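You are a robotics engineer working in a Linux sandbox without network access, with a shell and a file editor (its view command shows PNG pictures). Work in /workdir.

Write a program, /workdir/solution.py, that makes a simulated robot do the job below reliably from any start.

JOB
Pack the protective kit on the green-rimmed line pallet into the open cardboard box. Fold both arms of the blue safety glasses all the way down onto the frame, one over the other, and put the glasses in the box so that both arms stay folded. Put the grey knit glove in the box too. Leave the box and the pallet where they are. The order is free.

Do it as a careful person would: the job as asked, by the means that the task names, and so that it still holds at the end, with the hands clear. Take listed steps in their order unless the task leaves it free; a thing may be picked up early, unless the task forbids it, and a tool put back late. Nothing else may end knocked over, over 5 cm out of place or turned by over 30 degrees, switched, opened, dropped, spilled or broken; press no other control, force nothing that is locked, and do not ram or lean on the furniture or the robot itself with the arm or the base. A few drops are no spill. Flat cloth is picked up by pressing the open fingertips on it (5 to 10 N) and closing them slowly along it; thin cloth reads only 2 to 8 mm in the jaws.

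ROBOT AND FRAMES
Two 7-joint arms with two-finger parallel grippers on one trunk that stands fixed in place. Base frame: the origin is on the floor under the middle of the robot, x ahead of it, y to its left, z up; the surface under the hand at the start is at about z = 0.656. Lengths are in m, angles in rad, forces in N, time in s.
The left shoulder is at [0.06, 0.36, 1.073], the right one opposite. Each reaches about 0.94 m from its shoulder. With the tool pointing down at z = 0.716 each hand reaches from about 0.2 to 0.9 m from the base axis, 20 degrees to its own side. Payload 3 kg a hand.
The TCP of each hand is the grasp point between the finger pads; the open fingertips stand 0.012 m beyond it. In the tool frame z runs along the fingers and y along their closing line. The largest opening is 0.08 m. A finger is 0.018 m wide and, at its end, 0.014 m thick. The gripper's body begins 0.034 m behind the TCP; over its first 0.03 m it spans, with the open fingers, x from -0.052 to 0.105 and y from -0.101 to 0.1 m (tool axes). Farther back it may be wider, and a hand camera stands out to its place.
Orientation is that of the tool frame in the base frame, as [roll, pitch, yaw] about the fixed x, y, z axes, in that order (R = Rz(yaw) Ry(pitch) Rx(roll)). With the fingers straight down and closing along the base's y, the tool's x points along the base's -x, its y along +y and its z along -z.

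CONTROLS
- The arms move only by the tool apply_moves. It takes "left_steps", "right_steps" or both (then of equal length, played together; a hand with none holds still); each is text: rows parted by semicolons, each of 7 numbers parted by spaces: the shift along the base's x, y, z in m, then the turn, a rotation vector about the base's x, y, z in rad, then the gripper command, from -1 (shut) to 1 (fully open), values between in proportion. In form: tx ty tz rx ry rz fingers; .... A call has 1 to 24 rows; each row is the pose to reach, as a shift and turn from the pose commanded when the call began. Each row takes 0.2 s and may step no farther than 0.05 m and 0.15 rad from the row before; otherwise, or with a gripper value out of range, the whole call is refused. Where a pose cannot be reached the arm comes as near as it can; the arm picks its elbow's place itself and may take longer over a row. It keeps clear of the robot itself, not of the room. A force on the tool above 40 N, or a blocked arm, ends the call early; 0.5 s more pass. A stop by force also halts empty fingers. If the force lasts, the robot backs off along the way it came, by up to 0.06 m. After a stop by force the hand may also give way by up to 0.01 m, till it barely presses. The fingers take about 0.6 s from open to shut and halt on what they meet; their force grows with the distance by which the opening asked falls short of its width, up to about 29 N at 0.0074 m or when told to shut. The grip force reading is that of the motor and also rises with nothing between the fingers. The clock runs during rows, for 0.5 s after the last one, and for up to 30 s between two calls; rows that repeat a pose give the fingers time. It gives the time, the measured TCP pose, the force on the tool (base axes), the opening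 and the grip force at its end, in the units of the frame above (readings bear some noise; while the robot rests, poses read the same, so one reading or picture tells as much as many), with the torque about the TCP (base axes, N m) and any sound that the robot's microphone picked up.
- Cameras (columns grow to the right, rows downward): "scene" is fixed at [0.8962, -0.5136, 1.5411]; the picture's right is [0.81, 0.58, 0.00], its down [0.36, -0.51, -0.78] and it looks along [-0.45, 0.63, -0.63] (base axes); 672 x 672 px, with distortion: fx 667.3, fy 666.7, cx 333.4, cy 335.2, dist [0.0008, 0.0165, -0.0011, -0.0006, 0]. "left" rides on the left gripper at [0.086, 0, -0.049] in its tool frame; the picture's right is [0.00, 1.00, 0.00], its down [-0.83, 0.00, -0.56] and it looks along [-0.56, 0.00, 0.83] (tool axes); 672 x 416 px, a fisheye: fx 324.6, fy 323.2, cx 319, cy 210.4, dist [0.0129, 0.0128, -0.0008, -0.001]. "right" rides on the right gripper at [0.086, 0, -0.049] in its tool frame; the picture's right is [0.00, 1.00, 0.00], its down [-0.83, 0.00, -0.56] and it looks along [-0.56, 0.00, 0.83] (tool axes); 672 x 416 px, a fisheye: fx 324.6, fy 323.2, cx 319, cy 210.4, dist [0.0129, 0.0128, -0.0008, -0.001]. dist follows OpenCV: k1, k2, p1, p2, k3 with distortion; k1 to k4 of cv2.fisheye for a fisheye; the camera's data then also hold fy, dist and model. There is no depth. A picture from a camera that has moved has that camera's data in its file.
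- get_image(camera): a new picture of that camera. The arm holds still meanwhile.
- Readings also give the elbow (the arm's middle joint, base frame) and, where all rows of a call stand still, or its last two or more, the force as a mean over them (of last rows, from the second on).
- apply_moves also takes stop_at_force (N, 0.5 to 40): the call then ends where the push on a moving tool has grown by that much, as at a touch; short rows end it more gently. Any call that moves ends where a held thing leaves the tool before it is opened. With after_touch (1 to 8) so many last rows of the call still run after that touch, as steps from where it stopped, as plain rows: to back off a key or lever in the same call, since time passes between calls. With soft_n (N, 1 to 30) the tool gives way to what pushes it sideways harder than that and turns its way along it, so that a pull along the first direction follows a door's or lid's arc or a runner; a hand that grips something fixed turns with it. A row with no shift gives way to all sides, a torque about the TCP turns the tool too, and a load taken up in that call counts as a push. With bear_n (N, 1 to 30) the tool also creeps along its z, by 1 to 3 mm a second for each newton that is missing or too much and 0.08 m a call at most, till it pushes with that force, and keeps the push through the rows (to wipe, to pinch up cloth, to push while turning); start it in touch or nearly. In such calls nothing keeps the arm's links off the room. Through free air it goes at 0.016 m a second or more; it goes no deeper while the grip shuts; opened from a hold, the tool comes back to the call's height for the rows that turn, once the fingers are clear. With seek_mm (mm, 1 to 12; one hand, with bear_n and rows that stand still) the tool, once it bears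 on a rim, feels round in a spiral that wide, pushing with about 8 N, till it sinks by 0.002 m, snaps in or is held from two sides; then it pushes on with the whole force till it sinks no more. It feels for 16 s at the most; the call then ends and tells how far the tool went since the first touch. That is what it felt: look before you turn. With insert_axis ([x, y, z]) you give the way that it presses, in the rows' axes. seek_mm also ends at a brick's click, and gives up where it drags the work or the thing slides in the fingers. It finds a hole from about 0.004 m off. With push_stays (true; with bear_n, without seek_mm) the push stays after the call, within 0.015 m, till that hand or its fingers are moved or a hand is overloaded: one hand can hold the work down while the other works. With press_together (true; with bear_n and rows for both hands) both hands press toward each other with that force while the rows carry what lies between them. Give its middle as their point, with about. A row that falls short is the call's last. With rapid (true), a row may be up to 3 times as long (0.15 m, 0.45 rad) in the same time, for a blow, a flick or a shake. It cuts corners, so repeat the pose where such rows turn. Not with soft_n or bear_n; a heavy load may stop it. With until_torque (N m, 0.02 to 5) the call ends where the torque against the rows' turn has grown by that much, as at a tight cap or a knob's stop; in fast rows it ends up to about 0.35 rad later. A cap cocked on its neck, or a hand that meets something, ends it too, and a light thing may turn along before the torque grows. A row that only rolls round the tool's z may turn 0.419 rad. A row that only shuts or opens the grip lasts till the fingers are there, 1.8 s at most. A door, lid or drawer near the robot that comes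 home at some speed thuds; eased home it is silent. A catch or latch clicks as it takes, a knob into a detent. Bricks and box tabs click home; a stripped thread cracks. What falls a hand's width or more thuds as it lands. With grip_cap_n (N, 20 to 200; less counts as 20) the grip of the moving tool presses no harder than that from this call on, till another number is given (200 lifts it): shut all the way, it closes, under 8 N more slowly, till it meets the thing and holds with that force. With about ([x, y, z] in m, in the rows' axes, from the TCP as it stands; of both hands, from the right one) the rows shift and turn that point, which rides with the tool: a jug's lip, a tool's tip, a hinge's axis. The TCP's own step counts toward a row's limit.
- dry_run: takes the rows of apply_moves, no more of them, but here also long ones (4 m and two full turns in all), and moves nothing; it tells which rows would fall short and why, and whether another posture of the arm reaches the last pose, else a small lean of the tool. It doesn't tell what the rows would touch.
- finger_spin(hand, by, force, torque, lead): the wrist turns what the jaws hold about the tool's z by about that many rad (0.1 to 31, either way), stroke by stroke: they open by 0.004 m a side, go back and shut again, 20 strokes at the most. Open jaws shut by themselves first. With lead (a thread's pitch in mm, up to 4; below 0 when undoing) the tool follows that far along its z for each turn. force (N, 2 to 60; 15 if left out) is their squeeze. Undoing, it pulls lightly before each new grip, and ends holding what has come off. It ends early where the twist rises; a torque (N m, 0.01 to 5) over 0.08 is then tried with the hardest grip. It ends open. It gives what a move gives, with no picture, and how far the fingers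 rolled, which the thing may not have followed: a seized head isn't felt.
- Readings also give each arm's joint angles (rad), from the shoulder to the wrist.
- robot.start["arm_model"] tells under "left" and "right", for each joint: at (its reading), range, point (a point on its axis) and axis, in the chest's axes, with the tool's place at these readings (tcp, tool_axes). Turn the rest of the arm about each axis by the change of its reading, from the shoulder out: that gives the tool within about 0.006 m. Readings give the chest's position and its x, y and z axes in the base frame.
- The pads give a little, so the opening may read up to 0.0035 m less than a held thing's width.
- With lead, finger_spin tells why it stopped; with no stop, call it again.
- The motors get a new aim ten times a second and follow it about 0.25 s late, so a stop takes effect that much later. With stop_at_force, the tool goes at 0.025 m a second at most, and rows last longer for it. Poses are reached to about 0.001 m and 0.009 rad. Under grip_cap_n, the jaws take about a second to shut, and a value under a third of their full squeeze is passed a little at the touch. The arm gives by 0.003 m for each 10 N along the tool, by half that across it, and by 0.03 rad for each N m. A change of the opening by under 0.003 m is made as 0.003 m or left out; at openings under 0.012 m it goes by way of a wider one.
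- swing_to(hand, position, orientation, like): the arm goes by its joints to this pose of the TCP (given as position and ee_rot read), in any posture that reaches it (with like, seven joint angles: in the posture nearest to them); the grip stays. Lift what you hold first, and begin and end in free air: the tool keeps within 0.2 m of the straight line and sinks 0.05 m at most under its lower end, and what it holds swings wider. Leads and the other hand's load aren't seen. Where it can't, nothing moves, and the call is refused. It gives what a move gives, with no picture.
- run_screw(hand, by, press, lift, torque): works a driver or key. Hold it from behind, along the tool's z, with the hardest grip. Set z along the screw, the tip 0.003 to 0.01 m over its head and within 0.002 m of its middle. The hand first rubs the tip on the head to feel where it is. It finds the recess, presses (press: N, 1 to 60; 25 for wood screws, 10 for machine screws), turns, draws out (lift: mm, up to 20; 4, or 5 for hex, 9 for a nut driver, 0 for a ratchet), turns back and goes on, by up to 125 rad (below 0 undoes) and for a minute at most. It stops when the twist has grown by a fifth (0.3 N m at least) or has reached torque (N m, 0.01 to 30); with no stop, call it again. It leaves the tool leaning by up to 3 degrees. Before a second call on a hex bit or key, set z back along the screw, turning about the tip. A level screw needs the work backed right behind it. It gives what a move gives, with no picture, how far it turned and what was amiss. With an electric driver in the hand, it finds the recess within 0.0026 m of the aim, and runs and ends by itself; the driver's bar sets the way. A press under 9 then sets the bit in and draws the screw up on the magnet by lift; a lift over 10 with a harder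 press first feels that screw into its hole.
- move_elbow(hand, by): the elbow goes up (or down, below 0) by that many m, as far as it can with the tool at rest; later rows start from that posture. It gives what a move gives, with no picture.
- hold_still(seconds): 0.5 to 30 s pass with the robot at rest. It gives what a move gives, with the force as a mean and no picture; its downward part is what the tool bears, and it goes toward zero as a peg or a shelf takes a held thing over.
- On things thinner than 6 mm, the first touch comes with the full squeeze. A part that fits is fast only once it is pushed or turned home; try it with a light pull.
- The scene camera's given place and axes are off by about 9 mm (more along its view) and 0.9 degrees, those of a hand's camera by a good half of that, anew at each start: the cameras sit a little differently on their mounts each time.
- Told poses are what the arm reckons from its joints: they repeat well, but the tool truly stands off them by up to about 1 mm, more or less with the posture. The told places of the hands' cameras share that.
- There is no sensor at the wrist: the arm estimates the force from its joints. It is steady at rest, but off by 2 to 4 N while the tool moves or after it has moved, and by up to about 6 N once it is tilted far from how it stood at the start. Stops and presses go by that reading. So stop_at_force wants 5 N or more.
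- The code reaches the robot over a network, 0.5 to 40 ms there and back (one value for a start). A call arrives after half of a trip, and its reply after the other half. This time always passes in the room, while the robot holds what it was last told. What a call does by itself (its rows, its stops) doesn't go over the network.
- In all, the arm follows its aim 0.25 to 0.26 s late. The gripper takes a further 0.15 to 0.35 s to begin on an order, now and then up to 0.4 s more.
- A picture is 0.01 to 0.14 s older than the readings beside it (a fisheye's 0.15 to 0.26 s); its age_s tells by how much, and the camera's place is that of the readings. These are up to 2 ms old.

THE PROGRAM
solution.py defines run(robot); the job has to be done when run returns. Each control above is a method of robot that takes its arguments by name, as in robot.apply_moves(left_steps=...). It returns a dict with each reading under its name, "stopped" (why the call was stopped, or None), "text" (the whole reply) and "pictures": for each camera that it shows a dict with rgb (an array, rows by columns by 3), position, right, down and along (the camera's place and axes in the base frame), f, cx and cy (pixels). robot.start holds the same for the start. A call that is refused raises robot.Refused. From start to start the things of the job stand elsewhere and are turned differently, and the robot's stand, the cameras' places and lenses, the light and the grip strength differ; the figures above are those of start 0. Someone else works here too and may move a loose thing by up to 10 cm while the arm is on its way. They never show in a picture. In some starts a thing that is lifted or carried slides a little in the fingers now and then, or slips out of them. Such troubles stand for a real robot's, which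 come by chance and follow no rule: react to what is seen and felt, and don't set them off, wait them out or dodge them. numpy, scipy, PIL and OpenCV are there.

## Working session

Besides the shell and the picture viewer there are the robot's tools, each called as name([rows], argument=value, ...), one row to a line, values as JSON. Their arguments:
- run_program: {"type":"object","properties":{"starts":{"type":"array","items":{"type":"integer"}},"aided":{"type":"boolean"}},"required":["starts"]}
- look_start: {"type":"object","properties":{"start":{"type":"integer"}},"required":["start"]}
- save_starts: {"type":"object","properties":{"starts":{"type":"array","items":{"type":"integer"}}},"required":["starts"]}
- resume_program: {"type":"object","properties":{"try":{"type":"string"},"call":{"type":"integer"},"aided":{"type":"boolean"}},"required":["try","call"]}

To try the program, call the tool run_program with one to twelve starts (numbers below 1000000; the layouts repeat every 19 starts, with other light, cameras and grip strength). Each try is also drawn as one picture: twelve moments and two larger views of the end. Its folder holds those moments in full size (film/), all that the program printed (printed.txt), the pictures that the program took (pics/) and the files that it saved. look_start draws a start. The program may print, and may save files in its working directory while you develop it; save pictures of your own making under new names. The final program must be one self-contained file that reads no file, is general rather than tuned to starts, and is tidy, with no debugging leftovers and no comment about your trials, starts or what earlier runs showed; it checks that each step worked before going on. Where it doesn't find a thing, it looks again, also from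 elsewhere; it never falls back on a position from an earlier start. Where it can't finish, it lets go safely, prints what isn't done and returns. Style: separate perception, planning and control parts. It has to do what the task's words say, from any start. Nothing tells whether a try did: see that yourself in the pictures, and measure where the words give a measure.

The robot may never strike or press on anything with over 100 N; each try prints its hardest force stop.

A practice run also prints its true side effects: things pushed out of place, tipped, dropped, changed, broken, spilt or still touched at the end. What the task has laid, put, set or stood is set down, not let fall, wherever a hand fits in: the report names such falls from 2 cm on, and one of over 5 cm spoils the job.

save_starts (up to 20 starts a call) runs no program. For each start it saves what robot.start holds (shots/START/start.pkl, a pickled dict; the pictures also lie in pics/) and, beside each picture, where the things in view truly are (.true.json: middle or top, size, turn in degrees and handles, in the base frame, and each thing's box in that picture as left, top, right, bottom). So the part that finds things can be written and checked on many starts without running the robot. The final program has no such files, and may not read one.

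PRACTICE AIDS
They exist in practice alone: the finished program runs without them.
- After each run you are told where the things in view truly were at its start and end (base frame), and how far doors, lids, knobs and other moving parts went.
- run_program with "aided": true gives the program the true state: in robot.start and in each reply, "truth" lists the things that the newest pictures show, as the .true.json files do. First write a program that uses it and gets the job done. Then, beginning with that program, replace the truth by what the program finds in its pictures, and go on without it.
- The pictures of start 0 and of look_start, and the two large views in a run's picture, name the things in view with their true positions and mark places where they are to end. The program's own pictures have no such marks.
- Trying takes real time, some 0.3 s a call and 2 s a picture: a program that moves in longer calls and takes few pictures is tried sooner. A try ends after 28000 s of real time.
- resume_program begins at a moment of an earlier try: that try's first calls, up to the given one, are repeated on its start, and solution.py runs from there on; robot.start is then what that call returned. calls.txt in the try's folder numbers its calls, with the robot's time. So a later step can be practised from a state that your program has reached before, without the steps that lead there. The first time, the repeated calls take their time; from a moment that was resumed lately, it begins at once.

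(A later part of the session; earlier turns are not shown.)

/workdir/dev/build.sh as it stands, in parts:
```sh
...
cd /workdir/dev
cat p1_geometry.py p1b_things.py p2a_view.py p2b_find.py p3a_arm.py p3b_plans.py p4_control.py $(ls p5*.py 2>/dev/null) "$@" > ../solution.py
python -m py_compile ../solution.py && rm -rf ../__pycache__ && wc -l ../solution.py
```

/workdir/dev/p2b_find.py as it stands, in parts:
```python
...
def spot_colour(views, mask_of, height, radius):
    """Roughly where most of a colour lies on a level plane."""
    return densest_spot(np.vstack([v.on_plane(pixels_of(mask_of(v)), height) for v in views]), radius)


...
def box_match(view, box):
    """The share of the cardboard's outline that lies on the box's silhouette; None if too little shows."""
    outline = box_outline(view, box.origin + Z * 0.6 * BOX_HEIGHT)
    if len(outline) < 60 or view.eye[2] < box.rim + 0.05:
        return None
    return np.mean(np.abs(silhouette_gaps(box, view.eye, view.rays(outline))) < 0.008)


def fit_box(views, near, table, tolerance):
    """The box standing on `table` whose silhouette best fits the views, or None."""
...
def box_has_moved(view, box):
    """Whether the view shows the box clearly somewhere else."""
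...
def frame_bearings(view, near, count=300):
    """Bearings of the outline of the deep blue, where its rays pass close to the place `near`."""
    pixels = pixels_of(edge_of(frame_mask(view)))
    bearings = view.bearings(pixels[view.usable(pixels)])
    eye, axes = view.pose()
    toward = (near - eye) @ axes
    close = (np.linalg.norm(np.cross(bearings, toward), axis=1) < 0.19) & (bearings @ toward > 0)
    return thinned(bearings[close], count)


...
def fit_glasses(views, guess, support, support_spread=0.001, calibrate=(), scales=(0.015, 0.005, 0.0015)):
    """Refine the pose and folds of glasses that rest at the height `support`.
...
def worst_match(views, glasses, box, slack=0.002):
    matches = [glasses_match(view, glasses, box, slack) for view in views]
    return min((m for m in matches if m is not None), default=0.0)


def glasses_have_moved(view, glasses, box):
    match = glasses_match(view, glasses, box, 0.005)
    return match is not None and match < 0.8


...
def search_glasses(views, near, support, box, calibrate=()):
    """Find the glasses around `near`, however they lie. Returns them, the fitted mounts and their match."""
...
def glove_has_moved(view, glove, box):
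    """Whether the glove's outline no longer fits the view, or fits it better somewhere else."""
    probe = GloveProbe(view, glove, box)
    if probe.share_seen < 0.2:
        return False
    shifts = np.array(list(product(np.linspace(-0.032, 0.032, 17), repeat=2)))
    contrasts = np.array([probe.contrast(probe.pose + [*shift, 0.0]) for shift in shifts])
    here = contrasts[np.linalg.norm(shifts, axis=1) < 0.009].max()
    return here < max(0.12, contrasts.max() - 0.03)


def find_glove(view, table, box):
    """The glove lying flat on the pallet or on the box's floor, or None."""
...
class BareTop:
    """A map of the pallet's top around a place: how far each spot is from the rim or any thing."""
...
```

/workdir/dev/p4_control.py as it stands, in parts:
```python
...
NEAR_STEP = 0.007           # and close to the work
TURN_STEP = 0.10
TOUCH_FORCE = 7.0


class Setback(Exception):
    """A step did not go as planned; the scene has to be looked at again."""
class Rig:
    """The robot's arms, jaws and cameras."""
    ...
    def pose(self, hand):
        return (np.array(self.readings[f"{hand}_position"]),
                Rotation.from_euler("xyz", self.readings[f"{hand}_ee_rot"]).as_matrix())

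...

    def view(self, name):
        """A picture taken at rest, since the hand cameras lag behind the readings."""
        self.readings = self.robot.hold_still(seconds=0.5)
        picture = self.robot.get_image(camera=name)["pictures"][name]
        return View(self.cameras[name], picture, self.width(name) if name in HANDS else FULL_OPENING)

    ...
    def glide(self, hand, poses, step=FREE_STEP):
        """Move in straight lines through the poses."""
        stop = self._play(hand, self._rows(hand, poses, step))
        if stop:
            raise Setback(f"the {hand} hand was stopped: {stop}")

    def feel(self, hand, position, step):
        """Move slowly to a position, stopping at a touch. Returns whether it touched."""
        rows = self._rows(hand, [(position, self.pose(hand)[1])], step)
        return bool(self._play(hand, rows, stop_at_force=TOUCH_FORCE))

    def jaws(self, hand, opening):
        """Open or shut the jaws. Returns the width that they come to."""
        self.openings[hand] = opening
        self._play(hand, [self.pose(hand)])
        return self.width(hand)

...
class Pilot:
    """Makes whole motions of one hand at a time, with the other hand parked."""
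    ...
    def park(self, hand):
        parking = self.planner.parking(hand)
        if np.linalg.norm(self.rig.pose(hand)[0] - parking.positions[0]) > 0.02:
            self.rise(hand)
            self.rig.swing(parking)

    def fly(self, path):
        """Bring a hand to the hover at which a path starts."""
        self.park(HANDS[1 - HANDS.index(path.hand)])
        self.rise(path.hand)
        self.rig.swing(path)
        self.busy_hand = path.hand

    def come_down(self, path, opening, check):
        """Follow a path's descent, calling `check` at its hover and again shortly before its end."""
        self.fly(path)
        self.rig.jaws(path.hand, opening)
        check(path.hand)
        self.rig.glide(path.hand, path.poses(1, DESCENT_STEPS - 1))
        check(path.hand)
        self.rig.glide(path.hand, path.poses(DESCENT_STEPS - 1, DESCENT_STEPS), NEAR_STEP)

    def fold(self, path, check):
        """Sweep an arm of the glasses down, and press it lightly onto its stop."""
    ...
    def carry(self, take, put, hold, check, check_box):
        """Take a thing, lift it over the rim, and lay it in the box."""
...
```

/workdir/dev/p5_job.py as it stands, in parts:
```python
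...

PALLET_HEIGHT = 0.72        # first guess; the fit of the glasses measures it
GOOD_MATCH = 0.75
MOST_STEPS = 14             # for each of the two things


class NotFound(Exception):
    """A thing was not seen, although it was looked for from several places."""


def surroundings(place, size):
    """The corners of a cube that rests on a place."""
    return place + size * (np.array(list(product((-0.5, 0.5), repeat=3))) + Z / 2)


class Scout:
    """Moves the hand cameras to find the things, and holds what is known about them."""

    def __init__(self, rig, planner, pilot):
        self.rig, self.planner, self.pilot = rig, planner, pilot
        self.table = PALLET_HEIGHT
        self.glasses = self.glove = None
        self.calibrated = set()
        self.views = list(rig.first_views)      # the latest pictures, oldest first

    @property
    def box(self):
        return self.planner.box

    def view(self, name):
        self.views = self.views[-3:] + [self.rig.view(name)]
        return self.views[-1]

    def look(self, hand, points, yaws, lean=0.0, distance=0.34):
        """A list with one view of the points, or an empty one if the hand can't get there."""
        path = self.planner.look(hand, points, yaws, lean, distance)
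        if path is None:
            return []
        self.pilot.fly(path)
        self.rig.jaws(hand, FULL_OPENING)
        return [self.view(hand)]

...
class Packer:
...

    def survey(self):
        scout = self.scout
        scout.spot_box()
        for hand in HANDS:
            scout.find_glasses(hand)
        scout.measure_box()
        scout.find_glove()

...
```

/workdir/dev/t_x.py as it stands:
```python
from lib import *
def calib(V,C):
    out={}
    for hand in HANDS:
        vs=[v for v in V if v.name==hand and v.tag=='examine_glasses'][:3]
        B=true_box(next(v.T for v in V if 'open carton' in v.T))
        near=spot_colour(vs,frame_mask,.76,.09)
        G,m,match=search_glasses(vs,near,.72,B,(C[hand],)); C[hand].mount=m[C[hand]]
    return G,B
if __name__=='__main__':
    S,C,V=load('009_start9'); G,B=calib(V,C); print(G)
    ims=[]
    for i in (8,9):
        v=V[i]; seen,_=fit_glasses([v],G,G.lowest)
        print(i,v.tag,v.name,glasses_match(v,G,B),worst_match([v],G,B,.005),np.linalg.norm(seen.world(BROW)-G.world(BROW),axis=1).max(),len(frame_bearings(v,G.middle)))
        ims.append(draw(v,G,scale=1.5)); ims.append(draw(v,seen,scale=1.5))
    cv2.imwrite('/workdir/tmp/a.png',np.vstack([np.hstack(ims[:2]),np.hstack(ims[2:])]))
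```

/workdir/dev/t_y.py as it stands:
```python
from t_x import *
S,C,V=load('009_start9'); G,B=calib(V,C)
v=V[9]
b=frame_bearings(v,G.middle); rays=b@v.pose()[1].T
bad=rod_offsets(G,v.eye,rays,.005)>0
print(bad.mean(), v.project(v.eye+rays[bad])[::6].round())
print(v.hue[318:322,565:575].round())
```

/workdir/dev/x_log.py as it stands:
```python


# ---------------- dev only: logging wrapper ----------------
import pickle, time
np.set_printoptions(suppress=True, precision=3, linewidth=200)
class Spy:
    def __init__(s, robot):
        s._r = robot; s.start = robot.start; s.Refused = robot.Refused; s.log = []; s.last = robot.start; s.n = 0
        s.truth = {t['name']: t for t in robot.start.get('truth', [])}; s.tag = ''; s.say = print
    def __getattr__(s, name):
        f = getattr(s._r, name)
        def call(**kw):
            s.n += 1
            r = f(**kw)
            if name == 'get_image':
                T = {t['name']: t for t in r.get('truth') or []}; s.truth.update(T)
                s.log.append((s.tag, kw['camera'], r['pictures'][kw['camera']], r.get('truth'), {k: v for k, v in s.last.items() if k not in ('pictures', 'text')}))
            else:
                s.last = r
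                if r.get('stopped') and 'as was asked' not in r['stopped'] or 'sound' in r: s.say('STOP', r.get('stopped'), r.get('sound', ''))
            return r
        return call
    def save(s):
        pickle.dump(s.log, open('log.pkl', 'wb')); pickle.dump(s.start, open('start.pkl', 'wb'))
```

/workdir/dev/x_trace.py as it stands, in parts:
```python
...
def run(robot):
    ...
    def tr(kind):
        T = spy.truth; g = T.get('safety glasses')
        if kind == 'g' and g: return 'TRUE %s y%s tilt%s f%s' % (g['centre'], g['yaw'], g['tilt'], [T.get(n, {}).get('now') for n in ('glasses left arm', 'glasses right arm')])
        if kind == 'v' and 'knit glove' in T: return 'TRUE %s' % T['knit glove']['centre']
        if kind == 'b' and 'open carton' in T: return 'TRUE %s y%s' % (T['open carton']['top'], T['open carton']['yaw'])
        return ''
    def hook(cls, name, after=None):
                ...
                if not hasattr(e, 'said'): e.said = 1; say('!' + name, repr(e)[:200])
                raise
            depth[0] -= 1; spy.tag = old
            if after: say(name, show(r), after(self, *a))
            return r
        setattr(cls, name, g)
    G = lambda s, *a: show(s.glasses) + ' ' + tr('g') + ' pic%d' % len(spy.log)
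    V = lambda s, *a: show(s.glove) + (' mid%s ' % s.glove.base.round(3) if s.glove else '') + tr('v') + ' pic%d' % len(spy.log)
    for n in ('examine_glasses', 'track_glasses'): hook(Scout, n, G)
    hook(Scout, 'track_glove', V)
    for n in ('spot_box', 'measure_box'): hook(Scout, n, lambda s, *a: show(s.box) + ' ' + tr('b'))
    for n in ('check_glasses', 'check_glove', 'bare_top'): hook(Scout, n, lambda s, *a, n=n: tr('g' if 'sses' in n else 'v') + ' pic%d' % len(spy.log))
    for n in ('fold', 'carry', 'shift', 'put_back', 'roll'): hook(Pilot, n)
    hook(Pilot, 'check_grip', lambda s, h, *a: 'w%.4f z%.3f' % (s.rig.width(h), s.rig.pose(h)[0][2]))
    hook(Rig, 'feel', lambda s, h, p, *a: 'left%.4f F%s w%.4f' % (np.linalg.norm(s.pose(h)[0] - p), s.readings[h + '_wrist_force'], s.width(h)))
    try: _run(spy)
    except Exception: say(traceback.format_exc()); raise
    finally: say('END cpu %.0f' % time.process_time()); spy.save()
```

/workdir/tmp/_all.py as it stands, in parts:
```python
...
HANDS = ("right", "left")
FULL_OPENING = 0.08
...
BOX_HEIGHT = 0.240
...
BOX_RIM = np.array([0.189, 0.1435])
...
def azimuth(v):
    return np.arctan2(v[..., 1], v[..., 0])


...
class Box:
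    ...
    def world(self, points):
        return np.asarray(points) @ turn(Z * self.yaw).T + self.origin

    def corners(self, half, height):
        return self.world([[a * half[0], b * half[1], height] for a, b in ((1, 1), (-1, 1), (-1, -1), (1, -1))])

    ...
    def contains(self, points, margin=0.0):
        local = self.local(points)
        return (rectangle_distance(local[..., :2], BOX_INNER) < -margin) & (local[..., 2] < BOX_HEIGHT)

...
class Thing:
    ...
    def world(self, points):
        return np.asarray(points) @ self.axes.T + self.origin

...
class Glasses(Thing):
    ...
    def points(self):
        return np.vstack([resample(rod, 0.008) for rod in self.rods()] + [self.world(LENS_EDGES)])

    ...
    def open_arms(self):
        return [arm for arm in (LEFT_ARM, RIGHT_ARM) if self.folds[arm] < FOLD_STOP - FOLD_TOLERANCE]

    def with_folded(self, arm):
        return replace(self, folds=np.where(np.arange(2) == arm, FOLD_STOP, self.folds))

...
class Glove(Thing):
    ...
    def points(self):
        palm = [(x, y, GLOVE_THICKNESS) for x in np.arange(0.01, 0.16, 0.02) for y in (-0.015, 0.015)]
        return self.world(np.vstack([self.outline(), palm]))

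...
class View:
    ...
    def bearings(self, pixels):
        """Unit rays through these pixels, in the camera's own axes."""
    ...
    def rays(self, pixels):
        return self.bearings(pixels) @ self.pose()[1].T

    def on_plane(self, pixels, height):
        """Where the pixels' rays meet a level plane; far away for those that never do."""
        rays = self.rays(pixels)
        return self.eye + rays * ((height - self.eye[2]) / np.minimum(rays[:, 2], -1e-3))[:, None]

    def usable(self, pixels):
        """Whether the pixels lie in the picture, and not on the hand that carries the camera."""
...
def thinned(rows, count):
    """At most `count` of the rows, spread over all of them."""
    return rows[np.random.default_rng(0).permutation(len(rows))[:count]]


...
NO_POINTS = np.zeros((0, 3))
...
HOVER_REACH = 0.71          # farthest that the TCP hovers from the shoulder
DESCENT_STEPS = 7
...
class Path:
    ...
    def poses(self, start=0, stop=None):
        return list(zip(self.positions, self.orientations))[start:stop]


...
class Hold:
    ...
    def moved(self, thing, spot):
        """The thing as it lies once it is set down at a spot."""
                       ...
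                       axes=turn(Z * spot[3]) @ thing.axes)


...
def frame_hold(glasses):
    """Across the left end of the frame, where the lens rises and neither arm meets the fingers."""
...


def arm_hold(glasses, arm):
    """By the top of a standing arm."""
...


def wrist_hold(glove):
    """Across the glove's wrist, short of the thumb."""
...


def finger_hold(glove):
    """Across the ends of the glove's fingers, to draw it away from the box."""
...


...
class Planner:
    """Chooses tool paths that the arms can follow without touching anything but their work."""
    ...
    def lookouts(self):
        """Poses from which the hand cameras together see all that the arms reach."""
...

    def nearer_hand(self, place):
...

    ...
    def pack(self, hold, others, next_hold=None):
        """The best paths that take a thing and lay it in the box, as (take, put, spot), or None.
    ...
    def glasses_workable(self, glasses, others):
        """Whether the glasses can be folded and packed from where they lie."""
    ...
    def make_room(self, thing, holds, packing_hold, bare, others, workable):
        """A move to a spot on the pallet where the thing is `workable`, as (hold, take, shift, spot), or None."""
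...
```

```bash
cd /workdir/dev; cat > ed.py <<'E'
def sub(f,a,b,n=1):
    f='/workdir/dev/'+f; s=open(f).read(); assert s.count(a)==n,(f,a,s.count(a)); open(f,'w').write(s.replace(a,b))
def between(f,a,b,new):
    f='/workdir/dev/'+f; s=open(f).read(); i=s.index(a); j=s.index(b,i) if b else len(s); open(f,'w').write(s[:i]+new+s[j:])
E
python - <<'E'
from ed import *
sub('p2b_find.py','''    bearings = view.bearings(pixels[view.usable(pixels)])
    eye, axes = view.pose()
    toward = (near - eye) @ axes
    close = (np.linalg.norm(np.cross(bearings, toward), axis=1) < 0.19) & (bearings @ toward > 0)
    return thinned(bearings[close], count)''','''    pixels = pixels[view.usable(pixels)]
    passing = np.linalg.norm(np.cross(view.rays(pixels), near - view.eye), axis=1)
    landing = np.linalg.norm(view.on_plane(pixels, near[2]) - near, axis=1)
    return thinned(view.bearings(pixels[(passing < 0.19) & (landing < 0.3)]), count)''')
sub('p2b_find.py','here < max(0.12,','here < max(0.25,')
between('p5_job.py','PALLET_HEIGHT = 0.72',None,'''PALLET_HEIGHT = 0.72        # first guess; the fit of the glasses measures it
GOOD_MATCH = 0.75
SURE_MATCH = 0.88
MOST_STEPS = 14


class Moved(Setback):
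    """A picture taken on the way shows a thing away from where it was."""


def surroundings(place, size):
    """The corners of a cube that rests on a place."""
    return place + size * (np.array(list(product((-0.5, 0.5), repeat=3))) + Z / 2)


def points_of(thing):
    return NO_POINTS if thing is None else thing.points()


class Scout:
    """Moves the hand cameras to find the things, and holds what is known about them.

    `box`, `glasses` and `glove` are None while they have not been found.
    """

    def __init__(self, rig, planner, pilot):
        self.rig, self.planner, self.pilot = rig, planner, pilot
        self.table = PALLET_HEIGHT
        self.glasses = self.glove = None
        self.calibrated = set()
        self.wary = True                        # whether the things are checked on the way to them
        self.views = list(rig.first_views)      # the latest pictures, oldest first

    @property
    def box(self):
        return self.planner.box

    def survey(self):
        """Find all three things afresh."""
        if not self.find_box():
            return
        for hand in HANDS:
            if hand not in self.calibrated:
                self.find_glasses(hand)
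                self.pilot.busy_hand = hand
        self.find_glove()
        self.track_glasses(self.glasses)

    def view(self, name):
        self.views = self.views[-3:] + [self.rig.view(name)]
        return self.views[-1]

    def look(self, hand, points, yaws, lean=0.0, distance=0.34):
        """A list with one view of the points, or an empty one if the hand can't get there."""
        path = self.planner.look(hand, points, yaws, lean, distance)
        if path is None:
            return []
        self.pilot.fly(path)
        self.rig.jaws(hand, FULL_OPENING)
        return [self.view(hand)]

    def wider_search(self):
        """Groups of views from ever more places: the latest ones, then new ones all over the work."""
        yield self.views[::-1]
        for hand in HANDS:
            self.pilot.park(hand)
        yield [self.view("scene")]
        for lookout in self.planner.lookouts():
            self.pilot.fly(lookout)
            yield [self.view(lookout.hand)]

    def hand_for(self, place):
        """The hand that is to look at a place: the one at work, if it is not too far away."""
        hand = self.pilot.busy_hand
        if hand is None or np.linalg.norm((place - self.planner.arms[hand].shoulder)[:2]) > HOVER_REACH:
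            return self.planner.nearer_hand(place)
        return hand

    def support_at(self, place):
        return self.box.floor if self.box.contains(place) else self.table

    # ---- the box ----

    def spot_box(self):
        """Place the box roughly, from whatever views show it. Returns whether one did."""
        for views in self.wider_search():
            near = spot_colour(views, cardboard_mask, self.table + 0.6 * BOX_HEIGHT, 0.25)
            box = None if near is None else fit_box(views, near, self.table, 0.008)
            if box is not None:
                self.planner.box = box
                return True
        return False

    def measure_box(self):
        """Fit the box in a view from above it. Returns whether it fitted."""
        rim = self.box.corners(BOX_RIM + 0.02, BOX_HEIGHT + 0.001)
        views = self.look(self.hand_for(self.box.origin), rim, self.box.yaw + np.array([-1, 1]) * np.pi / 2, 0.3, 0.38)
        box = fit_box(views, self.box.origin, self.table, 0.004)
        if box is None or (box_match(views[0], box) or 0.0) < 0.7:
            return False
        self.planner.box = box
        return True

    def check_box(self, hand):
        if box_has_moved(self.view(hand), self.box) and self.wary:
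            self.planner.box = fit_box(self.views[-1:], self.box.origin, self.table, 0.004)
            raise Moved("the box is not where it was")

    # ---- the glasses ----

    def examine_glasses(self, hand, near):
        """Fit the glasses in views from three sides, or None. This also calibrates the hand's camera, once."""
        camera = self.rig.cameras[hand]
        toward, views = azimuth(near - self.planner.arms[hand].shoulder), []
        for side, lean in ((-1.3, 0.3), (0.0, 0.0), (1.3, 0.15)):
            place = np.array([*near[:2], self.support_at(near)])
            views += self.look(hand, surroundings(place, 0.13), [toward + side], lean)
            near = spot_colour(views, frame_mask, place[2] + 0.04, 0.09)
            if near is None:
                return None
        glasses, mounts, match = search_glasses(views, near, self.support_at(near), self.box,
                                                () if hand in self.calibrated else (camera,))
        if match < GOOD_MATCH:
            return None
        if not self.calibrated and not self.box.contains(glasses.middle):
            self.table = glasses.lowest
        camera.mount = mounts.get(camera, camera.mount)
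        self.calibrated.add(hand)
        return glasses

    def find_glasses(self, hand=None):
        for views in self.wider_search():
            near = spot_colour(views, frame_mask, self.table + 0.04, 0.09)
            self.glasses = None if near is None else self.examine_glasses(hand or self.hand_for(near), near)
            if self.glasses is not None:
                return

    def track_glasses(self, expected):
        """Look at the glasses from the side, where they are expected; search if they are not so."""
        if expected is not None:
            sides = expected.yaw + np.array([-1, 1]) * np.pi / 2
            views = self.look(self.hand_for(expected.middle), expected.points(), sides)
            self.glasses, _ = fit_glasses(views, expected, self.support_at(expected.middle))
            if worst_match(views, self.glasses, self.box) > SURE_MATCH and self.glasses.open_arms == expected.open_arms:
                return
        self.find_glasses()

    def check_glasses(self, hand):
        self.check_box(hand)
        if glasses_have_moved(self.views[-1], self.glasses, self.box) and self.wary:
            raise Moved("the glasses are not where they were")

    # ---- the glove ----

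    def examine_glove(self, expected):
        """The glove as a view from above the place of `expected` shows it, or None."""
        hand = self.hand_for(expected.base)
        views = self.look(hand, expected.points(), [expected.yaw, expected.yaw + 1.0, expected.yaw - 1.0], 0.3)
        return find_glove(views[0], self.table, self.box) if views else None

    def track_glove(self, expected):
        """Look at the glove where it is expected; search if it is not there."""
        self.glove = None if expected is None else self.examine_glove(expected)
        for views in self.wider_search() if self.glove is None else ():
            glimpse = next(filter(None, (find_glove(view, self.table, self.box) for view in views)), None)
            self.glove = None if glimpse is None else self.examine_glove(glimpse)
            if self.glove is not None:
                return

    def check_glove(self, hand):
        self.check_box(hand)
        if glove_has_moved(self.views[-1], self.glove, self.box) and self.wary:
            raise Moved("the glove is not where it was")

    # ---- the pallet ----

    def bare_top(self, place):
        """A map of the free pallet around a place, from two views."""
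        hand = self.planner.nearer_hand(place - Y * 0.2)
        toward, views = azimuth(place - self.planner.arms[hand].shoulder), []
        for side in (-0.8, 0.8):
            views += self.look(hand, surroundings(place, 0.1), [toward + side], 0.3, 0.45)
        return BareTop(views, place, self.table, self.box)


class Packer:
    """Does the job step by step, looking again after each step."""

    def __init__(self, robot):
        self.rig, self.planner = Rig(robot), Planner(robot.start)
        self.pilot = Pilot(self.rig, self.planner)
        self.scout = Scout(self.rig, self.planner, self.pilot)

    def glasses_folded(self):
        return self.scout.glasses is not None and not self.scout.glasses.open_arms

    def packed(self, thing):
        return thing is not None and self.planner.box.contains(thing.points()).mean() > 0.9

    def fold_glasses(self):
        """Fold the next open arm. Returns whether there was a way to."""
        scout, glasses = self.scout, self.scout.glasses
        arm = glasses.open_arms[0]
        path = self.planner.fold(glasses, arm, points_of(scout.glove), self.pilot.busy_hand)
        if path is None:
            return False
        self.pilot.fold(path, scout.check_glasses)
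        scout.track_glasses(glasses.with_folded(arm))
        return True

    def pack_glasses(self):
        """Lay the folded glasses in the box, leaving room for the glove. Returns whether there was a way to."""
        scout, hold = self.scout, frame_hold(self.scout.glasses)
        glove_waits = scout.glove is not None and not self.packed(scout.glove)
        plan = self.planner.pack(hold, points_of(scout.glove), wrist_hold(scout.glove) if glove_waits else None)
        if plan is None:
            return False
        take, put, spot = plan
        self.pilot.carry(take, put, hold, scout.check_glasses, scout.check_box)
        scout.track_glasses(hold.moved(scout.glasses, spot))
        return True

    def shift_glasses(self):
        """Move the glasses to a place on the pallet with room to work. Returns whether there was a way to."""
        scout, glasses, others = self.scout, self.scout.glasses, points_of(self.scout.glove)
        holds = [arm_hold(glasses, arm) for arm in glasses.open_arms] + [frame_hold(glasses)]
        plan = self.planner.make_room(glasses, holds, frame_hold(glasses), scout.bare_top(glasses.base), others,
                                      lambda moved: self.planner.glasses_workable(moved, others))
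        if plan is None:
            return False
        hold, take, shift, spot = plan
        self.pilot.shift(take, shift, hold, scout.check_glasses)
        scout.track_glasses(hold.moved(glasses, spot))
        return True

    def glasses_step(self):
        """Do the next thing that the glasses need. Returns whether anything was done."""
        glasses = self.scout.glasses
        if glasses is None or (self.packed(glasses) and self.glasses_folded()) or not glasses.lens_down:
            return False
        if not self.packed(glasses) and not self.planner.glasses_workable(glasses, points_of(self.scout.glove)):
            if self.shift_glasses():
                return True
        return self.pack_glasses() if self.glasses_folded() else self.fold_glasses()

    def shift_glove(self):
        """Move the glove to a place on the pallet from which it can be packed. Returns whether there was a way to."""
        scout, glove, others = self.scout, self.scout.glove, points_of(self.scout.glasses)
        plan = self.planner.make_room(glove, [wrist_hold(glove), finger_hold(glove)], wrist_hold(glove),
                                      scout.bare_top(glove.hem), others,
                                      lambda moved: self.planner.pack(wrist_hold(moved), others) is not None)
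        if plan is None:
            return False
        hold, take, shift, spot = plan
        self.pilot.shift(take, shift, hold, scout.check_glove)
        scout.track_glove(hold.moved(glove, spot))
        return True

    def glove_step(self):
        """Pack the glove, or first move it to where that goes well. Returns whether anything was done."""
        scout, glove = self.scout, self.scout.glove
        if glove is None or self.packed(glove):
            return False
        hold = wrist_hold(glove)
        plan = self.planner.pack(hold, points_of(scout.glasses))
        cramped = plan is None or (plan[1].score < -0.03 and plan[1].hand != self.planner.nearer_hand(scout.box.origin))
        if cramped and self.shift_glove():
            return True
        if plan is None:
            return False
        take, put, spot = plan
        self.pilot.carry(take, put, hold, scout.check_glove, scout.check_box)
        scout.track_glove(hold.moved(glove, spot))
        scout.track_glasses(scout.glasses)
        return True

    def work(self):
        """Take steps until none is left. After a setback all things are looked for afresh."""
        setback = Setback("nothing is known yet")
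        for _ in range(MOST_STEPS):
            try:
                if setback is not None:
                    self.scout.survey(isinstance(setback, Moved))
                setback = None
                if self.scout.box is None or not (self.glasses_step() or self.glove_step()):
                    return
                self.scout.wary = True
            except Setback as trouble:
                print(f"Looking again: {trouble}.")
                setback = trouble

    def left_undone(self):
        checks = {"the glasses are not seen to be folded": self.glasses_folded(),
                  "the glasses are not seen in the box": self.packed(self.scout.glasses),
                  "the glove is not seen in the box": self.packed(self.scout.glove)}
        return [words for words, done in checks.items() if not done]


def run(robot):
    packer = Packer(robot)
    packer.work()
    packer.pilot.withdraw()
    undone = packer.left_undone()
    print(f"Not done: {'; '.join(undone)}." if undone else "The glasses are folded and packed, and so is the glove.")
''')
between('p5_job.py','    def survey(self):','    def view(self, name):','''    def survey(self, alarmed):
        """Find all three things afresh. If an alarm proves false, the next approach goes unchecked."""
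        before = self.places()
        if self.box is None and not self.spot_box():
            return
        if not self.calibrated:
            for hand in HANDS:
                self.find_glasses(hand)
        else:
            self.track_glasses(self.glasses)
        for _ in range(3):
            if self.measure_box() or not self.spot_box():
                break
        self.track_glove(self.glove)
        after = self.places()
        self.wary = not (alarmed and len(before) == len(after) and np.allclose(before, after, atol=0.006))

    def places(self):
        """A few points on each known thing, by which a move of any of them shows."""
        things = [thing for thing in (self.glasses, self.glove) if thing is not None]
        return np.vstack([thing.world([0 * X, 0.07 * X]) for thing in things] + [self.box.origin if self.box else NO_POINTS])

''')
sub('p4_control.py','''    def fly(self, path):''','''    def withdraw(self):
        """Leave the work with both hands, as far as each can."""
        for hand in sorted(HANDS, key=lambda hand: hand != self.busy_hand):
            try:
                self.park(hand)
            except Setback as setback:
                print(f"Could not withdraw: {setback}.")

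    def fly(self, path):''')
sub('p4_control.py','''        self.rig.glide(path.hand, path.poses(DESCENT_STEPS - 1, DESCENT_STEPS), NEAR_STEP)
''','''        if self.rig.feel(path.hand, path.positions[DESCENT_STEPS - 1], 0.005, BUMP_FORCE):
            raise Setback(f"the {path.hand} hand met something on its way down")
''')
sub('p4_control.py','def feel(self, hand, position, step):','def feel(self, hand, position, step, force=TOUCH_FORCE):')
sub('p4_control.py','stop_at_force=TOUCH_FORCE','stop_at_force=force')
sub('p4_control.py','TOUCH_FORCE = 7.0\n','TOUCH_FORCE = 7.0\nBUMP_FORCE = 12.0\n')
sub('x_trace.py',"for n in ('examine_glasses', 'track_glasses'): hook","for n in ('find_glasses', 'track_glasses'): hook")
sub('x_trace.py',"    hook(Scout, 'track_glove', V)\n","    hook(Scout, 'track_glove', V)\n    for n in ('examine_glasses', 'examine_glove'): hook(Scout, n, lambda s, *a: ' pic%d' % len(spy.log))\n")
E
sed -i 's/^MOST_STEPS = 14/MOST_STEPS = 11/' p5_job.py
python t_y.py; ./build.sh x_log.py x_trace.py
```

```text
0.0 []
[[228. 229. 227. 228. 231. 232. 232. 238. 244. 335.]
 [230. 232. 228. 230. 237. 242. 244. 335.  22.  35.]
 [231. 236. 232. 237. 255. 345.  25.  39.  39.  34.]
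 [235. 247. 270. 344.  30.  34.  37.  37.  34.  39.]]
1801 ../solution.py
```

run_program(starts=[9,2,3,5], aided=true)

```text
start 9: the program ran to its end; ended at 320 s after 192 calls; force stops 0; side effects: none; picture: runs/010_start9/film.png
truly, at the start (base frame, m): glasses left arm middle [0.571, -0.2, 0.82], turned to 0.0 degrees (shut 0.0, open 88.0); glasses right arm middle [0.451, -0.28, 0.82], turned to 0.0 degrees (shut 0.0, open 88.0); safety glasses middle [0.503, -0.227, 0.74], turned -150.0 degrees; open carton top [0.448, 0.129, 0.726], turned 3.0 degrees; knit glove middle [0.688, -0.153, 0.733]; open cardboard box middle [0.45, 0.126, 0.84], turned 3.0 degrees
truly, at the end (base frame, m): glasses left arm middle [0.381, 0.111, 0.769], turned to 88.0 degrees (shut 0.0, open 88.0); glasses right arm middle [0.378, 0.085, 0.769], turned to 87.5 degrees (shut 0.0, open 88.0); safety glasses middle [0.365, 0.104, 0.746], turned -115.0 degrees; open carton top [0.432, 0.139, 0.726], turned 7.0 degrees; knit glove middle [0.494, 0.161, 0.739]; open cardboard box middle [0.435, 0.136, 0.84], turned 7.0 degrees
truly, parts that move: glasses left arm turns from 0 (shut) to 88 (open) degrees: 0 at the start, 0 to 88 on the way, 88 at the end; glasses right arm turns from 0 (shut) to 88 (open) degrees: 0 at the start, 0 to 87.5 on the way, 87.5 at the end; conveyor roller turns from 0 (shut) to 360 (open) degrees: 0 at the start, 0 to 0 on the way, -0 at the end; conveyor roller turns from 0 (shut) to 360 (open) degrees: 0 at the start, 0 to 0 on the way, -0 at the end; first pallet turntable turns from 0 (shut) to 360 (open) degrees: 0 at the start, 0 to 0 on the way, 0 at the end; conveyor roller turns from 0 (shut) to 360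 (open) degrees: 0 at the start, 0 to 0 on the way, 0 at the end; conveyor roller turns from 0 (shut) to 360 (open) degrees: 0 at the start, 0 to 0 on the way, 0 at the end; conveyor roller turns from 0 (shut) to 360 (open) degrees: 0 at the start, 0 to 0 on the way, 0 at the end
Looking again: the box is not where it was.
Not done: the glove is not seen in the box.

start 2: the program ran to its end; ended at 350 s after 210 calls; force stops 0; side effects: none; picture: runs/010_start2/film.png
truly, at the start (base frame, m): glasses left arm middle [0.556, -0.048, 0.82], turned to 0.0 degrees (shut 0.0, open 88.0); glasses right arm middle [0.428, -0.115, 0.82], turned to 0.0 degrees (shut 0.0, open 88.0); safety glasses middle [0.486, -0.068, 0.74], turned -156.0 degrees; open carton top [0.511, 0.193, 0.726], turned 8.0 degrees; knit glove middle [0.738, -0.153, 0.733]; open cardboard box middle [0.513, 0.191, 0.84], turned 8.0 degrees
truly, at the end (base frame, m): glasses left arm middle [0.568, -0.083, 0.763], turned to 88.0 degrees (shut 0.0, open 88.0); glasses right arm middle [0.553, -0.104, 0.763], turned to 88.0 degrees (shut 0.0, open 88.0); safety glasses middle [0.551, -0.081, 0.74], turned -142.0 degrees; knit glove middle [0.458, 0.21, 0.739]; open cardboard box middle [0.512, 0.191, 0.84], turned 8.0 degrees
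truly, parts that move: glasses left arm turns from 0 (shut) to 88 (open) degrees: 0 at the start, 0 to 88 on the way, 88 at the end; glasses right arm turns from 0 (shut) to 88 (open) degrees: 0 at the start, 0 to 88 on the way, 88 at the end; first pallet turntable turns from 0 (shut) to 360 (open) degrees: 0 at the start, 0 to 0 on the way, 0 at the end; conveyor roller turns from 0 (shut) to 360 (open) degrees: 0 at the start, -0.1 to 0.1 on the way, -0.1 at the end; conveyor roller turns from 0 (shut) to 360 (open) degrees: 0 at the start, 0 to 0.1 on the way, -0 at the end; conveyor roller turns from 0 (shut) to 360 (open) degrees: 0 at the start, -0.1 to 0.1 on the way, -0.1 at the end; conveyor roller turns from 0 (shut) to 360 (open) degrees: 0 at the start, 0 to 0 on the way, 0 at the end; conveyor roller turns from 0 (shut) to 360 (open) degrees: 0 at the start, 0 to 0 on the way, 0 at the end
Looking again: the right hand was stopped: stopped in row 23 (right hand): the arm was blocked (forearm on something outside); the commanded pose is now the measured one.
Looking again: the glasses are not where they were.
Not done: the glasses are not seen in the box.

start 3: the program ran to its end; ended at 315 s after 185 calls; force stops 0; side effects: none; picture: runs/010_start3/film.png
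truly, at the start (base frame, m): glasses left arm middle [0.467, -0.077, 0.82], turned to 0.0 degrees (shut 0.0, open 88.0); glasses right arm middle [0.608, -0.105, 0.82], turned to 0.0 degrees (shut 0.0, open 88.0); safety glasses middle [0.534, -0.105, 0.74], turned -14.0 degrees; open carton top [0.798, 0.142, 0.726], turned -176.0 degrees; knit glove middle [0.738, -0.203, 0.733]; open cardboard box middle [0.796, 0.145, 0.84], turned -176.0 degrees
truly, at the end (base frame, m): glasses left arm middle [0.736, 0.076, 0.769], turned to 88.0 degrees (shut 0.0, open 88.0); glasses right arm middle [0.72, 0.055, 0.772], turned to 85.4 degrees (shut 0.0, open 88.0); safety glasses middle [0.719, 0.078, 0.746], turned -145.0 degrees; open carton top [0.798, 0.142, 0.726], turned -176.0 degrees; knit glove middle [0.861, 0.168, 0.739]; open cardboard box middle [0.796, 0.145, 0.84], turned -176.0 degrees
truly, parts that move: glasses left arm turns from 0 (shut) to 88 (open) degrees: 0 at the start, 0 to 88 on the way, 88 at the end; glasses right arm turns from 0 (shut) to 88 (open) degrees: 0 at the start, 0 to 85.4 on the way, 85.4 at the end; first pallet turntable turns from 0 (shut) to 360 (open) degrees: 0 at the start, 0 to 0 on the way, 0 at the end; conveyor roller turns from 0 (shut) to 360 (open) degrees: 0 at the start, 0 to 0 on the way, 0 at the end; conveyor roller turns from 0 (shut) to 360 (open) degrees: 0 at the start, 0 to 0 on the way, 0 at the end; conveyor roller turns from 0 (shut) to 360 (open) degrees: 0 at the start, 0 to 0 on the way, 0 at the end; conveyor roller turns from 0 (shut) to 360 (open) degrees: 0 at the start, 0 to 0 on the way, 0 at the end; conveyor roller turns from 0 (shut) to 360 (open) degrees: 0 at the start, 0 to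 0 on the way, 0 at the end
The glasses are folded and packed, and so is the glove.

start 5: the program ran to its end; ended at 687 s after 362 calls; force stops 0; side effects: none; picture: runs/010_start5/film.png
truly, at the start (base frame, m): glasses left arm middle [0.622, -0.096, 0.82], turned to 0.0 degrees (shut 0.0, open 88.0); glasses right arm middle [0.485, -0.139, 0.82], turned to 0.0 degrees (shut 0.0, open 88.0); safety glasses middle [0.55, -0.103, 0.74], turned -166.0 degrees; open carton top [0.59, 0.152, 0.726], turned 168.0 degrees; knit glove middle [0.738, -0.153, 0.733]; open cardboard box middle [0.589, 0.155, 0.84], turned 168.0 degrees
truly, at the end (base frame, m): glasses left arm middle [0.686, 0.11, 0.769], turned to 88.0 degrees (shut 0.0, open 88.0); glasses right arm middle [0.702, 0.089, 0.769], turned to 88.0 degrees (shut 0.0, open 88.0); safety glasses middle [0.68, 0.094, 0.746], turned -70.0 degrees; open carton top [0.592, 0.158, 0.726], turned 167.0 degrees; knit glove middle [0.736, -0.162, 0.733]; open cardboard box middle [0.59, 0.162, 0.84], turned 167.0 degrees
truly, parts that move: glasses left arm turns from 0 (shut) to 88 (open) degrees: 0 at the start, 0 to 88 on the way, 88 at the end; glasses right arm turns from 0 (shut) to 88 (open) degrees: 0 at the start, 0 to 88 on the way, 88 at the end; first pallet turntable turns from 0 (shut) to 360 (open) degrees: 0 at the start, -1.1 to 0 on the way, -1.1 at the end; conveyor roller turns from 0 (shut) to 360 (open) degrees: 0 at the start, 0 to 7.2 on the way, 7.2 at the end; conveyor roller turns from 0 (shut) to 360 (open) degrees: 0 at the start, 0 to 7.2 on the way, 7.2 at the end; conveyor roller turns from 0 (shut) to 360 (open) degrees: 0 at the start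, 0 to 7.2 on the way, 7.2 at the end; conveyor roller turns from 0 (shut) to 360 (open) degrees: 0 at the start, 0 to 7.2 on the way, 7.2 at the end; conveyor roller turns from 0 (shut) to 360 (open) degrees: 0 at the start, 0 to 0 on the way, 0 at the end
Looking again: the right hand was stopped: stopped in row 22 (right hand): the arm was blocked (forearm on something outside); the commanded pose is now the measured one.
Looking again: the right hand was stopped: stopped in row 22 (right hand): the arm was blocked (forearm on something outside); the commanded pose is now the measured one.
Looking again: the right hand was stopped: stopped in row 21 (right hand): the arm was blocked; the commanded pose is now the measured one.
Looking again: the right hand was stopped: stopped in row 22 (right hand): the arm was blocked; the commanded pose is now the measured one.
Looking again: the right hand was stopped: stopped in row 21 (right hand): the arm was blocked; the commanded pose is now the measured one.
Looking again: the right hand was stopped: stopped in row 21 (right hand): the arm was blocked; the commanded pose is now the measured one.
Looking again: the right hand was stopped: stopped in row 21 (right hand): the arm was blocked; the commanded pose is now the measured one.
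Not done: the glove is not seen in the box.
```

```bash
cd /workdir; cat > dev/tr.sh <<'E'
#!/bin/bash
# compact trace: tr.sh run [from_time] [to_time]
awk -v a=${2:-0} -v b=${3:-9999} '$1+0>=a && $1+0<=b' /workdir/runs/$1/trace.txt | grep -v "examine_gl\|  check_gl.* TRUE" | sed 's/  */ /g; s/; the commanded pose.*//; s/up\[ *-*0\.[0-9]* *-*0\.0*[0-9] *1\. *\]//; s/up\[ *-*0\. *-*0\. *1\. *\]//' | cut -c1-170
E
chmod +x dev/tr.sh; dev/tr.sh 010_start9 100; echo; dev/tr.sh 010_start2 40; echo; dev/tr.sh 010_start5 150 330
```

```text
108.9 #67 track_glasses G[ 0.503 -0.226 0.72 ] y-151  f[87.8 86.8] TRUE [0.503, -0.227, 0.74] y-151.0 tilt0 f[88.0, 86.8] pic14
108.9 #67 >carry r[[ 0.549 -0.201 0.741] s17] r[[0.393 0.152 0.748] s24]
124.0 #75 feel False left0.0007 F[-0.7, -0.2, 1.1] w0.0700
125.8 #76 check_grip w0.0377 z0.742
131.1 #77 check_grip w0.0377 z1.100
139.3 #81 check_grip w0.0377 z0.768
142.1 #82 feel True left0.0052 F[-1.6, -0.8, -0.9] w0.0377
177.1 #108 find_glasses G[0.366 0.107 0.727] y-115  f[87.5 90.2] TRUE [0.365, 0.104, 0.746] y-115.0 tilt0 f[88.0, 87.5] pic23
177.1 #108 track_glasses G[0.366 0.107 0.727] y-115  f[87.5 90.2] TRUE [0.365, 0.104, 0.746] y-115.0 tilt0 f[88.0, 87.5] pic23
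177.1 #108 >carry r[[ 0.642 -0.124 0.737] s17] r[[0.5 0.195 0.755] s9]
190.1 #116 feel False left0.0007 F[-0.1, 0.3, 0.2] w0.0797
192.6 #117 check_grip w0.0148 z0.737
198.0 #118 check_grip w0.0077 z1.100
201.5 #121 >put_back r[[ 0.642 -0.124 0.737] s17]
209.5 #123 check_grip w0.0077 z0.758
212.2 #124 feel False left0.0012 F[0.3, -0.1, -0.3] w0.0077
218.6 #127 !carry Moved('the box is not where it was')
223.3 #131 track_glasses G[0.366 0.108 0.726] y-114  f[88.7 85.4] TRUE [0.365, 0.104, 0.746] y-115.0 tilt0 f[88.0, 87.5] pic27
229.6 #135 measure_box True B[0.435 0.139 0.72 ] y6.4 TRUE [0.432, 0.139, 0.726] y7.0
233.4 #139 track_glove V[ 0.612 -0.096 0.72 ] y-39 t1 mid[ 0.681 -0.145 0.72 ] TRUE [0.689, -0.151, 0.733] pic29
233.4 #139 >carry r[[ 0.645 -0.123 0.737] s20] r[[0.483 0.207 0.755] s9]
247.0 #147 feel False left0.0006 F[0.4, -1.9, -0.5] w0.0799
248.9 #148 check_grip w0.0162 z0.736
254.2 #149 check_grip w0.0085 z1.100
263.0 #153 check_grip w0.0085 z0.775
265.7 #154 feel False left0.0009 F[0.5, -0.8, 0.1] w0.0085
307.0 #187 track_glove TRUE [0.494, 0.161, 0.739] pic41
315.2 #191 track_glasses G[0.366 0.108 0.726] y-113  f[90.3 85.9] TRUE [0.365, 0.104, 0.746] y-115.0 tilt0 f[88.0, 87.5] pic42
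319.6 #192 END cpu 17

 44.7 #35 track_glove V[ 0.661 -0.101 0.72 ] y-38 t1 mid[ 0.731 -0.149 0.72 ] TRUE [0.738, -0.153, 0.733] pic8
 53.3 #43 bare_top TRUE [0.738, -0.153, 0.733] pic10
 53.3 #43 >shift r[[ 0.556 -0.051 0.847] s19] r[[ 0.597 -0.107 0.847] s70]
 64.9 #51 feel False left0.0003 F[2.4, 0.6, -2.7] w0.0399
 66.2 #52 check_grip w0.0049 z0.847
 69.7 #53 check_grip w0.0049 z0.867
 72.4 #54 feel False left0.0007 F[1.7, 1.2, -3.0] w0.0049
 82.3 #61 track_glasses G[ 0.537 -0.163 0.72 ] y-128  f[-0.5 0.3] TRUE [0.537, -0.163, 0.74] y-128.0 tilt0 f[0.0, 0.0] pic13
 82.3 #61 >fold r[[ 0.561 -0.165 1.035] s12]
 94.8 #69 feel False left0.0005 F[2.4, 0.1, -2.9] w0.0000
102.4 #71 feel False left0.0005 F[2.6, 1.7, -2.6] w0.0000
112.1 #77 track_glasses G[ 0.537 -0.162 0.72 ] y-126  f[83.7 -0.1] TRUE [0.538, -0.162, 0.74] y-126.0 tilt0 f[84.1, 0.0] pic16
112.1 #77 >fold r[[ 0.551 -0.181 1.035] s20]
123.4 #85 feel False left0.0007 F[2.4, 1.4, -2.4] w0.0000
131.0 #87 feel False left0.0016 F[-1.8, -0.3, 3.6] w0.0000
140.9 #93 track_glasses G[ 0.538 -0.162 0.72 ] y-125  f[87.6 87.7] TRUE [0.538, -0.161, 0.74] y-126.0 tilt0 f[87.9, 88.0] pic19
140.9 #93 >carry r[[ 0.568 -0.12 0.741] s17] r[[0.454 0.207 0.748] s25]
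156.6 #101 feel False left0.0003 F[0.8, 0.5, -2.6] w0.0699
158.2 #102 check_grip w0.0376 z0.741
163.5 #103 check_grip w0.0376 z1.100
172.1 #107 STOP stopped in row 23 (right hand): the arm was blocked (forearm on something outside)
172.1 #107 >put_back r[[ 0.568 -0.12 0.741] s17]
183.6 #110 check_grip w0.0376 z0.762
186.3 #111 feel False left0.0009 F[0.2, -0.3, -1.0] w0.0376
192.4 #114 !carry Setback('the right hand was stopped: stopped in row 23 (right hand): the arm was blocked (forearm on something outside)
197.8 #118 track_glasses G[ 0.537 -0.162 0.72 ] y-124  f[87.4 87.5] TRUE [0.536, -0.161, 0.74] y-124.0 tilt0 f[88.0, 88.0] pic23
204.9 #123 measure_box True B[0.51 0.191 0.72 ] y8.3 TRUE [0.51, 0.194, 0.726] y8.0
211.4 #128 track_glove V[ 0.661 -0.102 0.72 ] y-38 t1 mid[ 0.731 -0.149 0.72 ] TRUE [0.738, -0.153, 0.733] pic25
211.4 #128 >carry r[[ 0.566 -0.119 0.741] s17] r[[0.453 0.208 0.748] s25]
222.8 #135 !check_glasses Moved('the glasses are not where they were')
222.8 #135 >put_back r[[ 0.566 -0.119 0.741] s17]
248.8 #154 find_glasses G[ 0.55 -0.083 0.72 ] y-142  f[87. 87.] TRUE [0.551, -0.081, 0.74] y-142.0 tilt0 f[88.0, 88.0] pic31
248.8 #154 track_glasses G[ 0.55 -0.083 0.72 ] y-142  f[87. 87.] TRUE [0.551, -0.081, 0.74] y-142.0 tilt0 f[88.0, 88.0] pic31
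256.7 #159 measure_box True B[0.51 0.191 0.72 ] y188.2 TRUE [0.51, 0.194, 0.726] y8.0
263.1 #164 track_glove V[ 0.66 -0.101 0.72 ] y-38 t1 mid[ 0.73 -0.149 0.72 ] TRUE [0.738, -0.153, 0.733] pic33
271.5 #172 bare_top TRUE [0.738, -0.153, 0.733] pic35
271.5 #172 >carry l[[ 0.694 -0.127 0.737] s16] l[[0.508 0.195 0.755] s19]
289.9 #181 feel False left0.0005 F[-1.3, 0.6, 1.3] w0.0802
293.7 #182 check_grip w0.0068 z0.738
300.0 #184 check_grip w0.0068 z1.100
311.2 #188 check_grip w0.0068 z0.775
313.9 #189 feel False left0.0005 F[0.4, -0.3, 0.5] w0.0068
325.0 #196 track_glove V[0.548 0.18 0.726] y158 t1 mid[0.467 0.206 0.726] TRUE [0.458, 0.21, 0.739] pic39
334.1 #200 track_glasses G[ 0.55 -0.083 0.72 ] y-142  f[87.5 88.9] TRUE [0.551, -0.081, 0.74] y-142.0 tilt0 f[88.0, 88.0] pic40
347.5 #209 bare_top TRUE [0.458, 0.21, 0.739] pic42
350.0 #210 END cpu 29

158.4 #102 feel False left0.0005 F[0.6, -0.6, 0.7] w0.0699
160.4 #103 check_grip w0.0375 z0.741
166.5 #105 check_grip w0.0375 z1.100
175.0 #109 check_grip w0.0375 z0.768
177.5 #110 feel False left0.0005 F[0.2, 0.6, 1.2] w0.0375
188.6 #117 track_glasses G[0.68 0.091 0.726] y-71  f[86.5 90.3] TRUE [0.679, 0.09, 0.746] y-69.0 tilt0 f[88.0, 88.0] pic23
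188.6 #117 >carry r[[ 0.692 -0.126 0.737] s-6] r[[0.549 0.123 0.755] s14]
203.3 #126 feel False left0.0007 F[-0.7, 1.3, 0.7] w0.0800
205.7 #127 check_grip w0.0129 z0.739
211.0 #128 check_grip w0.0062 z1.097
220.3 #132 STOP stopped in row 22 (right hand): the arm was blocked (forearm on something outside)
220.3 #132 >put_back r[[ 0.692 -0.126 0.737] s-6]
233.0 #135 check_grip w0.0060 z0.758
234.7 #136 feel True left0.0173 F[-1.3, 0.2, 4.3] w0.0062
241.7 #139 !carry Setback('the right hand was stopped: stopped in row 22 (right hand): the arm was blocked (forearm on something outside)
266.8 #156 find_glasses G[0.678 0.089 0.726] y-69  f[90.2 89.5] TRUE [0.679, 0.091, 0.746] y-69.0 tilt0 f[88.0, 88.0] pic30
266.8 #156 track_glasses G[0.678 0.089 0.726] y-69  f[90.2 89.5] TRUE [0.679, 0.091, 0.746] y-69.0 tilt0 f[88.0, 88.0] pic30
271.1 #160 measure_box True B[0.59 0.152 0.72 ] y168.8 TRUE [0.59, 0.154, 0.726] y168.0
278.7 #165 track_glove V[ 0.658 -0.102 0.72 ] y-39 t1 mid[ 0.728 -0.152 0.72 ] TRUE [0.737, -0.155, 0.733] pic32
278.7 #165 >carry r[[ 0.692 -0.129 0.737] s-2] r[[0.549 0.126 0.755] s14]
290.3 #173 feel False left0.0004 F[-1.6, 0.8, 1.2] w0.0800
293.7 #174 check_grip w0.0126 z0.739
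299.0 #175 check_grip w0.0067 z1.098
308.2 #179 STOP stopped in row 22 (right hand): the arm was blocked (forearm on something outside)
308.2 #179 >put_back r[[ 0.692 -0.129 0.737] s-2]
320.9 #182 check_grip w0.0062 z0.758
322.6 #183 feel True left0.0180 F[-2.5, -0.4, 5.5] w0.0064
```

```bash
cd /workdir; cp solution.py tmp/sol_010.py; cat > solution.py <<'E'
import pickle
def run(robot):
    s=robot.start
    print(s['right_joint angles'], s['right_position'], s['right_ee_rot'], s['right_elbow'], s['right_wrist_force'])
    robot.swing_to(hand='left',position=[0.62,0.42,1.2],orientation=[-3.14,0.0,1.2])
    P=[robot.get_image(camera=c)['pictures'][c] for c in ('scene','left')]
    pickle.dump((s,P),open('x.pkl','wb'))
E
```

```text
(no output)
```

resume_program(try="010_start2", call=107)

```text
start 2: the program ran to its end; ended at 175 s after 3 calls; force stops 0; side effects: glasses is still touched; open carton is still touched; picture: runs/011_start2/film.png
truly, at the start (base frame, m): glasses left arm middle [0.556, -0.048, 0.82], turned to 0.0 degrees (shut 0.0, open 88.0); glasses right arm middle [0.428, -0.115, 0.82], turned to 0.0 degrees (shut 0.0, open 88.0); safety glasses middle [0.486, -0.068, 0.74], turned -156.0 degrees; open carton top [0.511, 0.193, 0.726], turned 8.0 degrees; knit glove middle [0.738, -0.153, 0.733]; open cardboard box middle [0.513, 0.191, 0.84], turned 8.0 degrees
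truly, at the end (base frame, m): glasses left arm middle [0.45, 0.168, 0.805], turned to 88.0 degrees (shut 0.0, open 88.0); glasses right arm middle [0.448, 0.142, 0.805], turned to 88.0 degrees (shut 0.0, open 88.0); safety glasses middle [0.434, 0.16, 0.782], turned -110.0 degrees; open carton top [0.51, 0.193, 0.728], turned 8.0 degrees; knit glove middle [0.738, -0.153, 0.733]; open cardboard box middle [0.511, 0.191, 0.842], turned 8.0 degrees; first pallet turntable middle [0.695, 0.04, 0.708], turned to 0.0 degrees (shut 0.0, open 360.0); line pallet middle [0.695, 0.04, 0.672], turned 0.0 degrees; conveyor roller middle [0.695, 0.385, 0.637], turned to 0.0 degrees (shut 0.0, open 360.0); conveyor roller middle [0.695, 0.51, 0.637], turned to 0.0 degrees (shut 0.0, open 360.0); split pin middle [0.425, -0.21, 0.721], turned 20.0 degrees
truly, parts that move: glasses left arm turns from 0 (shut) to 88 (open) degrees: 0 at the start, 0 to 88 on the way, 88 at the end; glasses right arm turns from 0 (shut) to 88 (open) degrees: 0 at the start, 0 to 88 on the way, 88 at the end; first pallet turntable turns from 0 (shut) to 360 (open) degrees: 0 at the start, 0 to 0 on the way, 0 at the end; conveyor roller turns from 0 (shut) to 360 (open) degrees: 0 at the start, 0 to 0.1 on the way, -0 at the end; conveyor roller turns from 0 (shut) to 360 (open) degrees: 0 at the start, 0 to 0.1 on the way, 0.1 at the end; conveyor roller turns from 0 (shut) to 360 (open) degrees: 0 at the start, 0 to 0.1 on the way, -0 at the end; conveyor roller turns from 0 (shut) to 360 (open) degrees: 0 at the start, 0 to 0 on the way, 0 at the end; conveyor roller turns from 0 (shut) to 360 (open) degrees: 0 at the start, 0 to 0.1 on the way, -0 at the end
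[0.96, 0.93, 0.014, 1.365, -0.059, 1.035, -0.18] [0.4563, 0.2082, 0.7834] [3.14, -0.192, -1.957] [0.2319, -0.1111, 1.196] [1.2, 0.7, -3.5]
```

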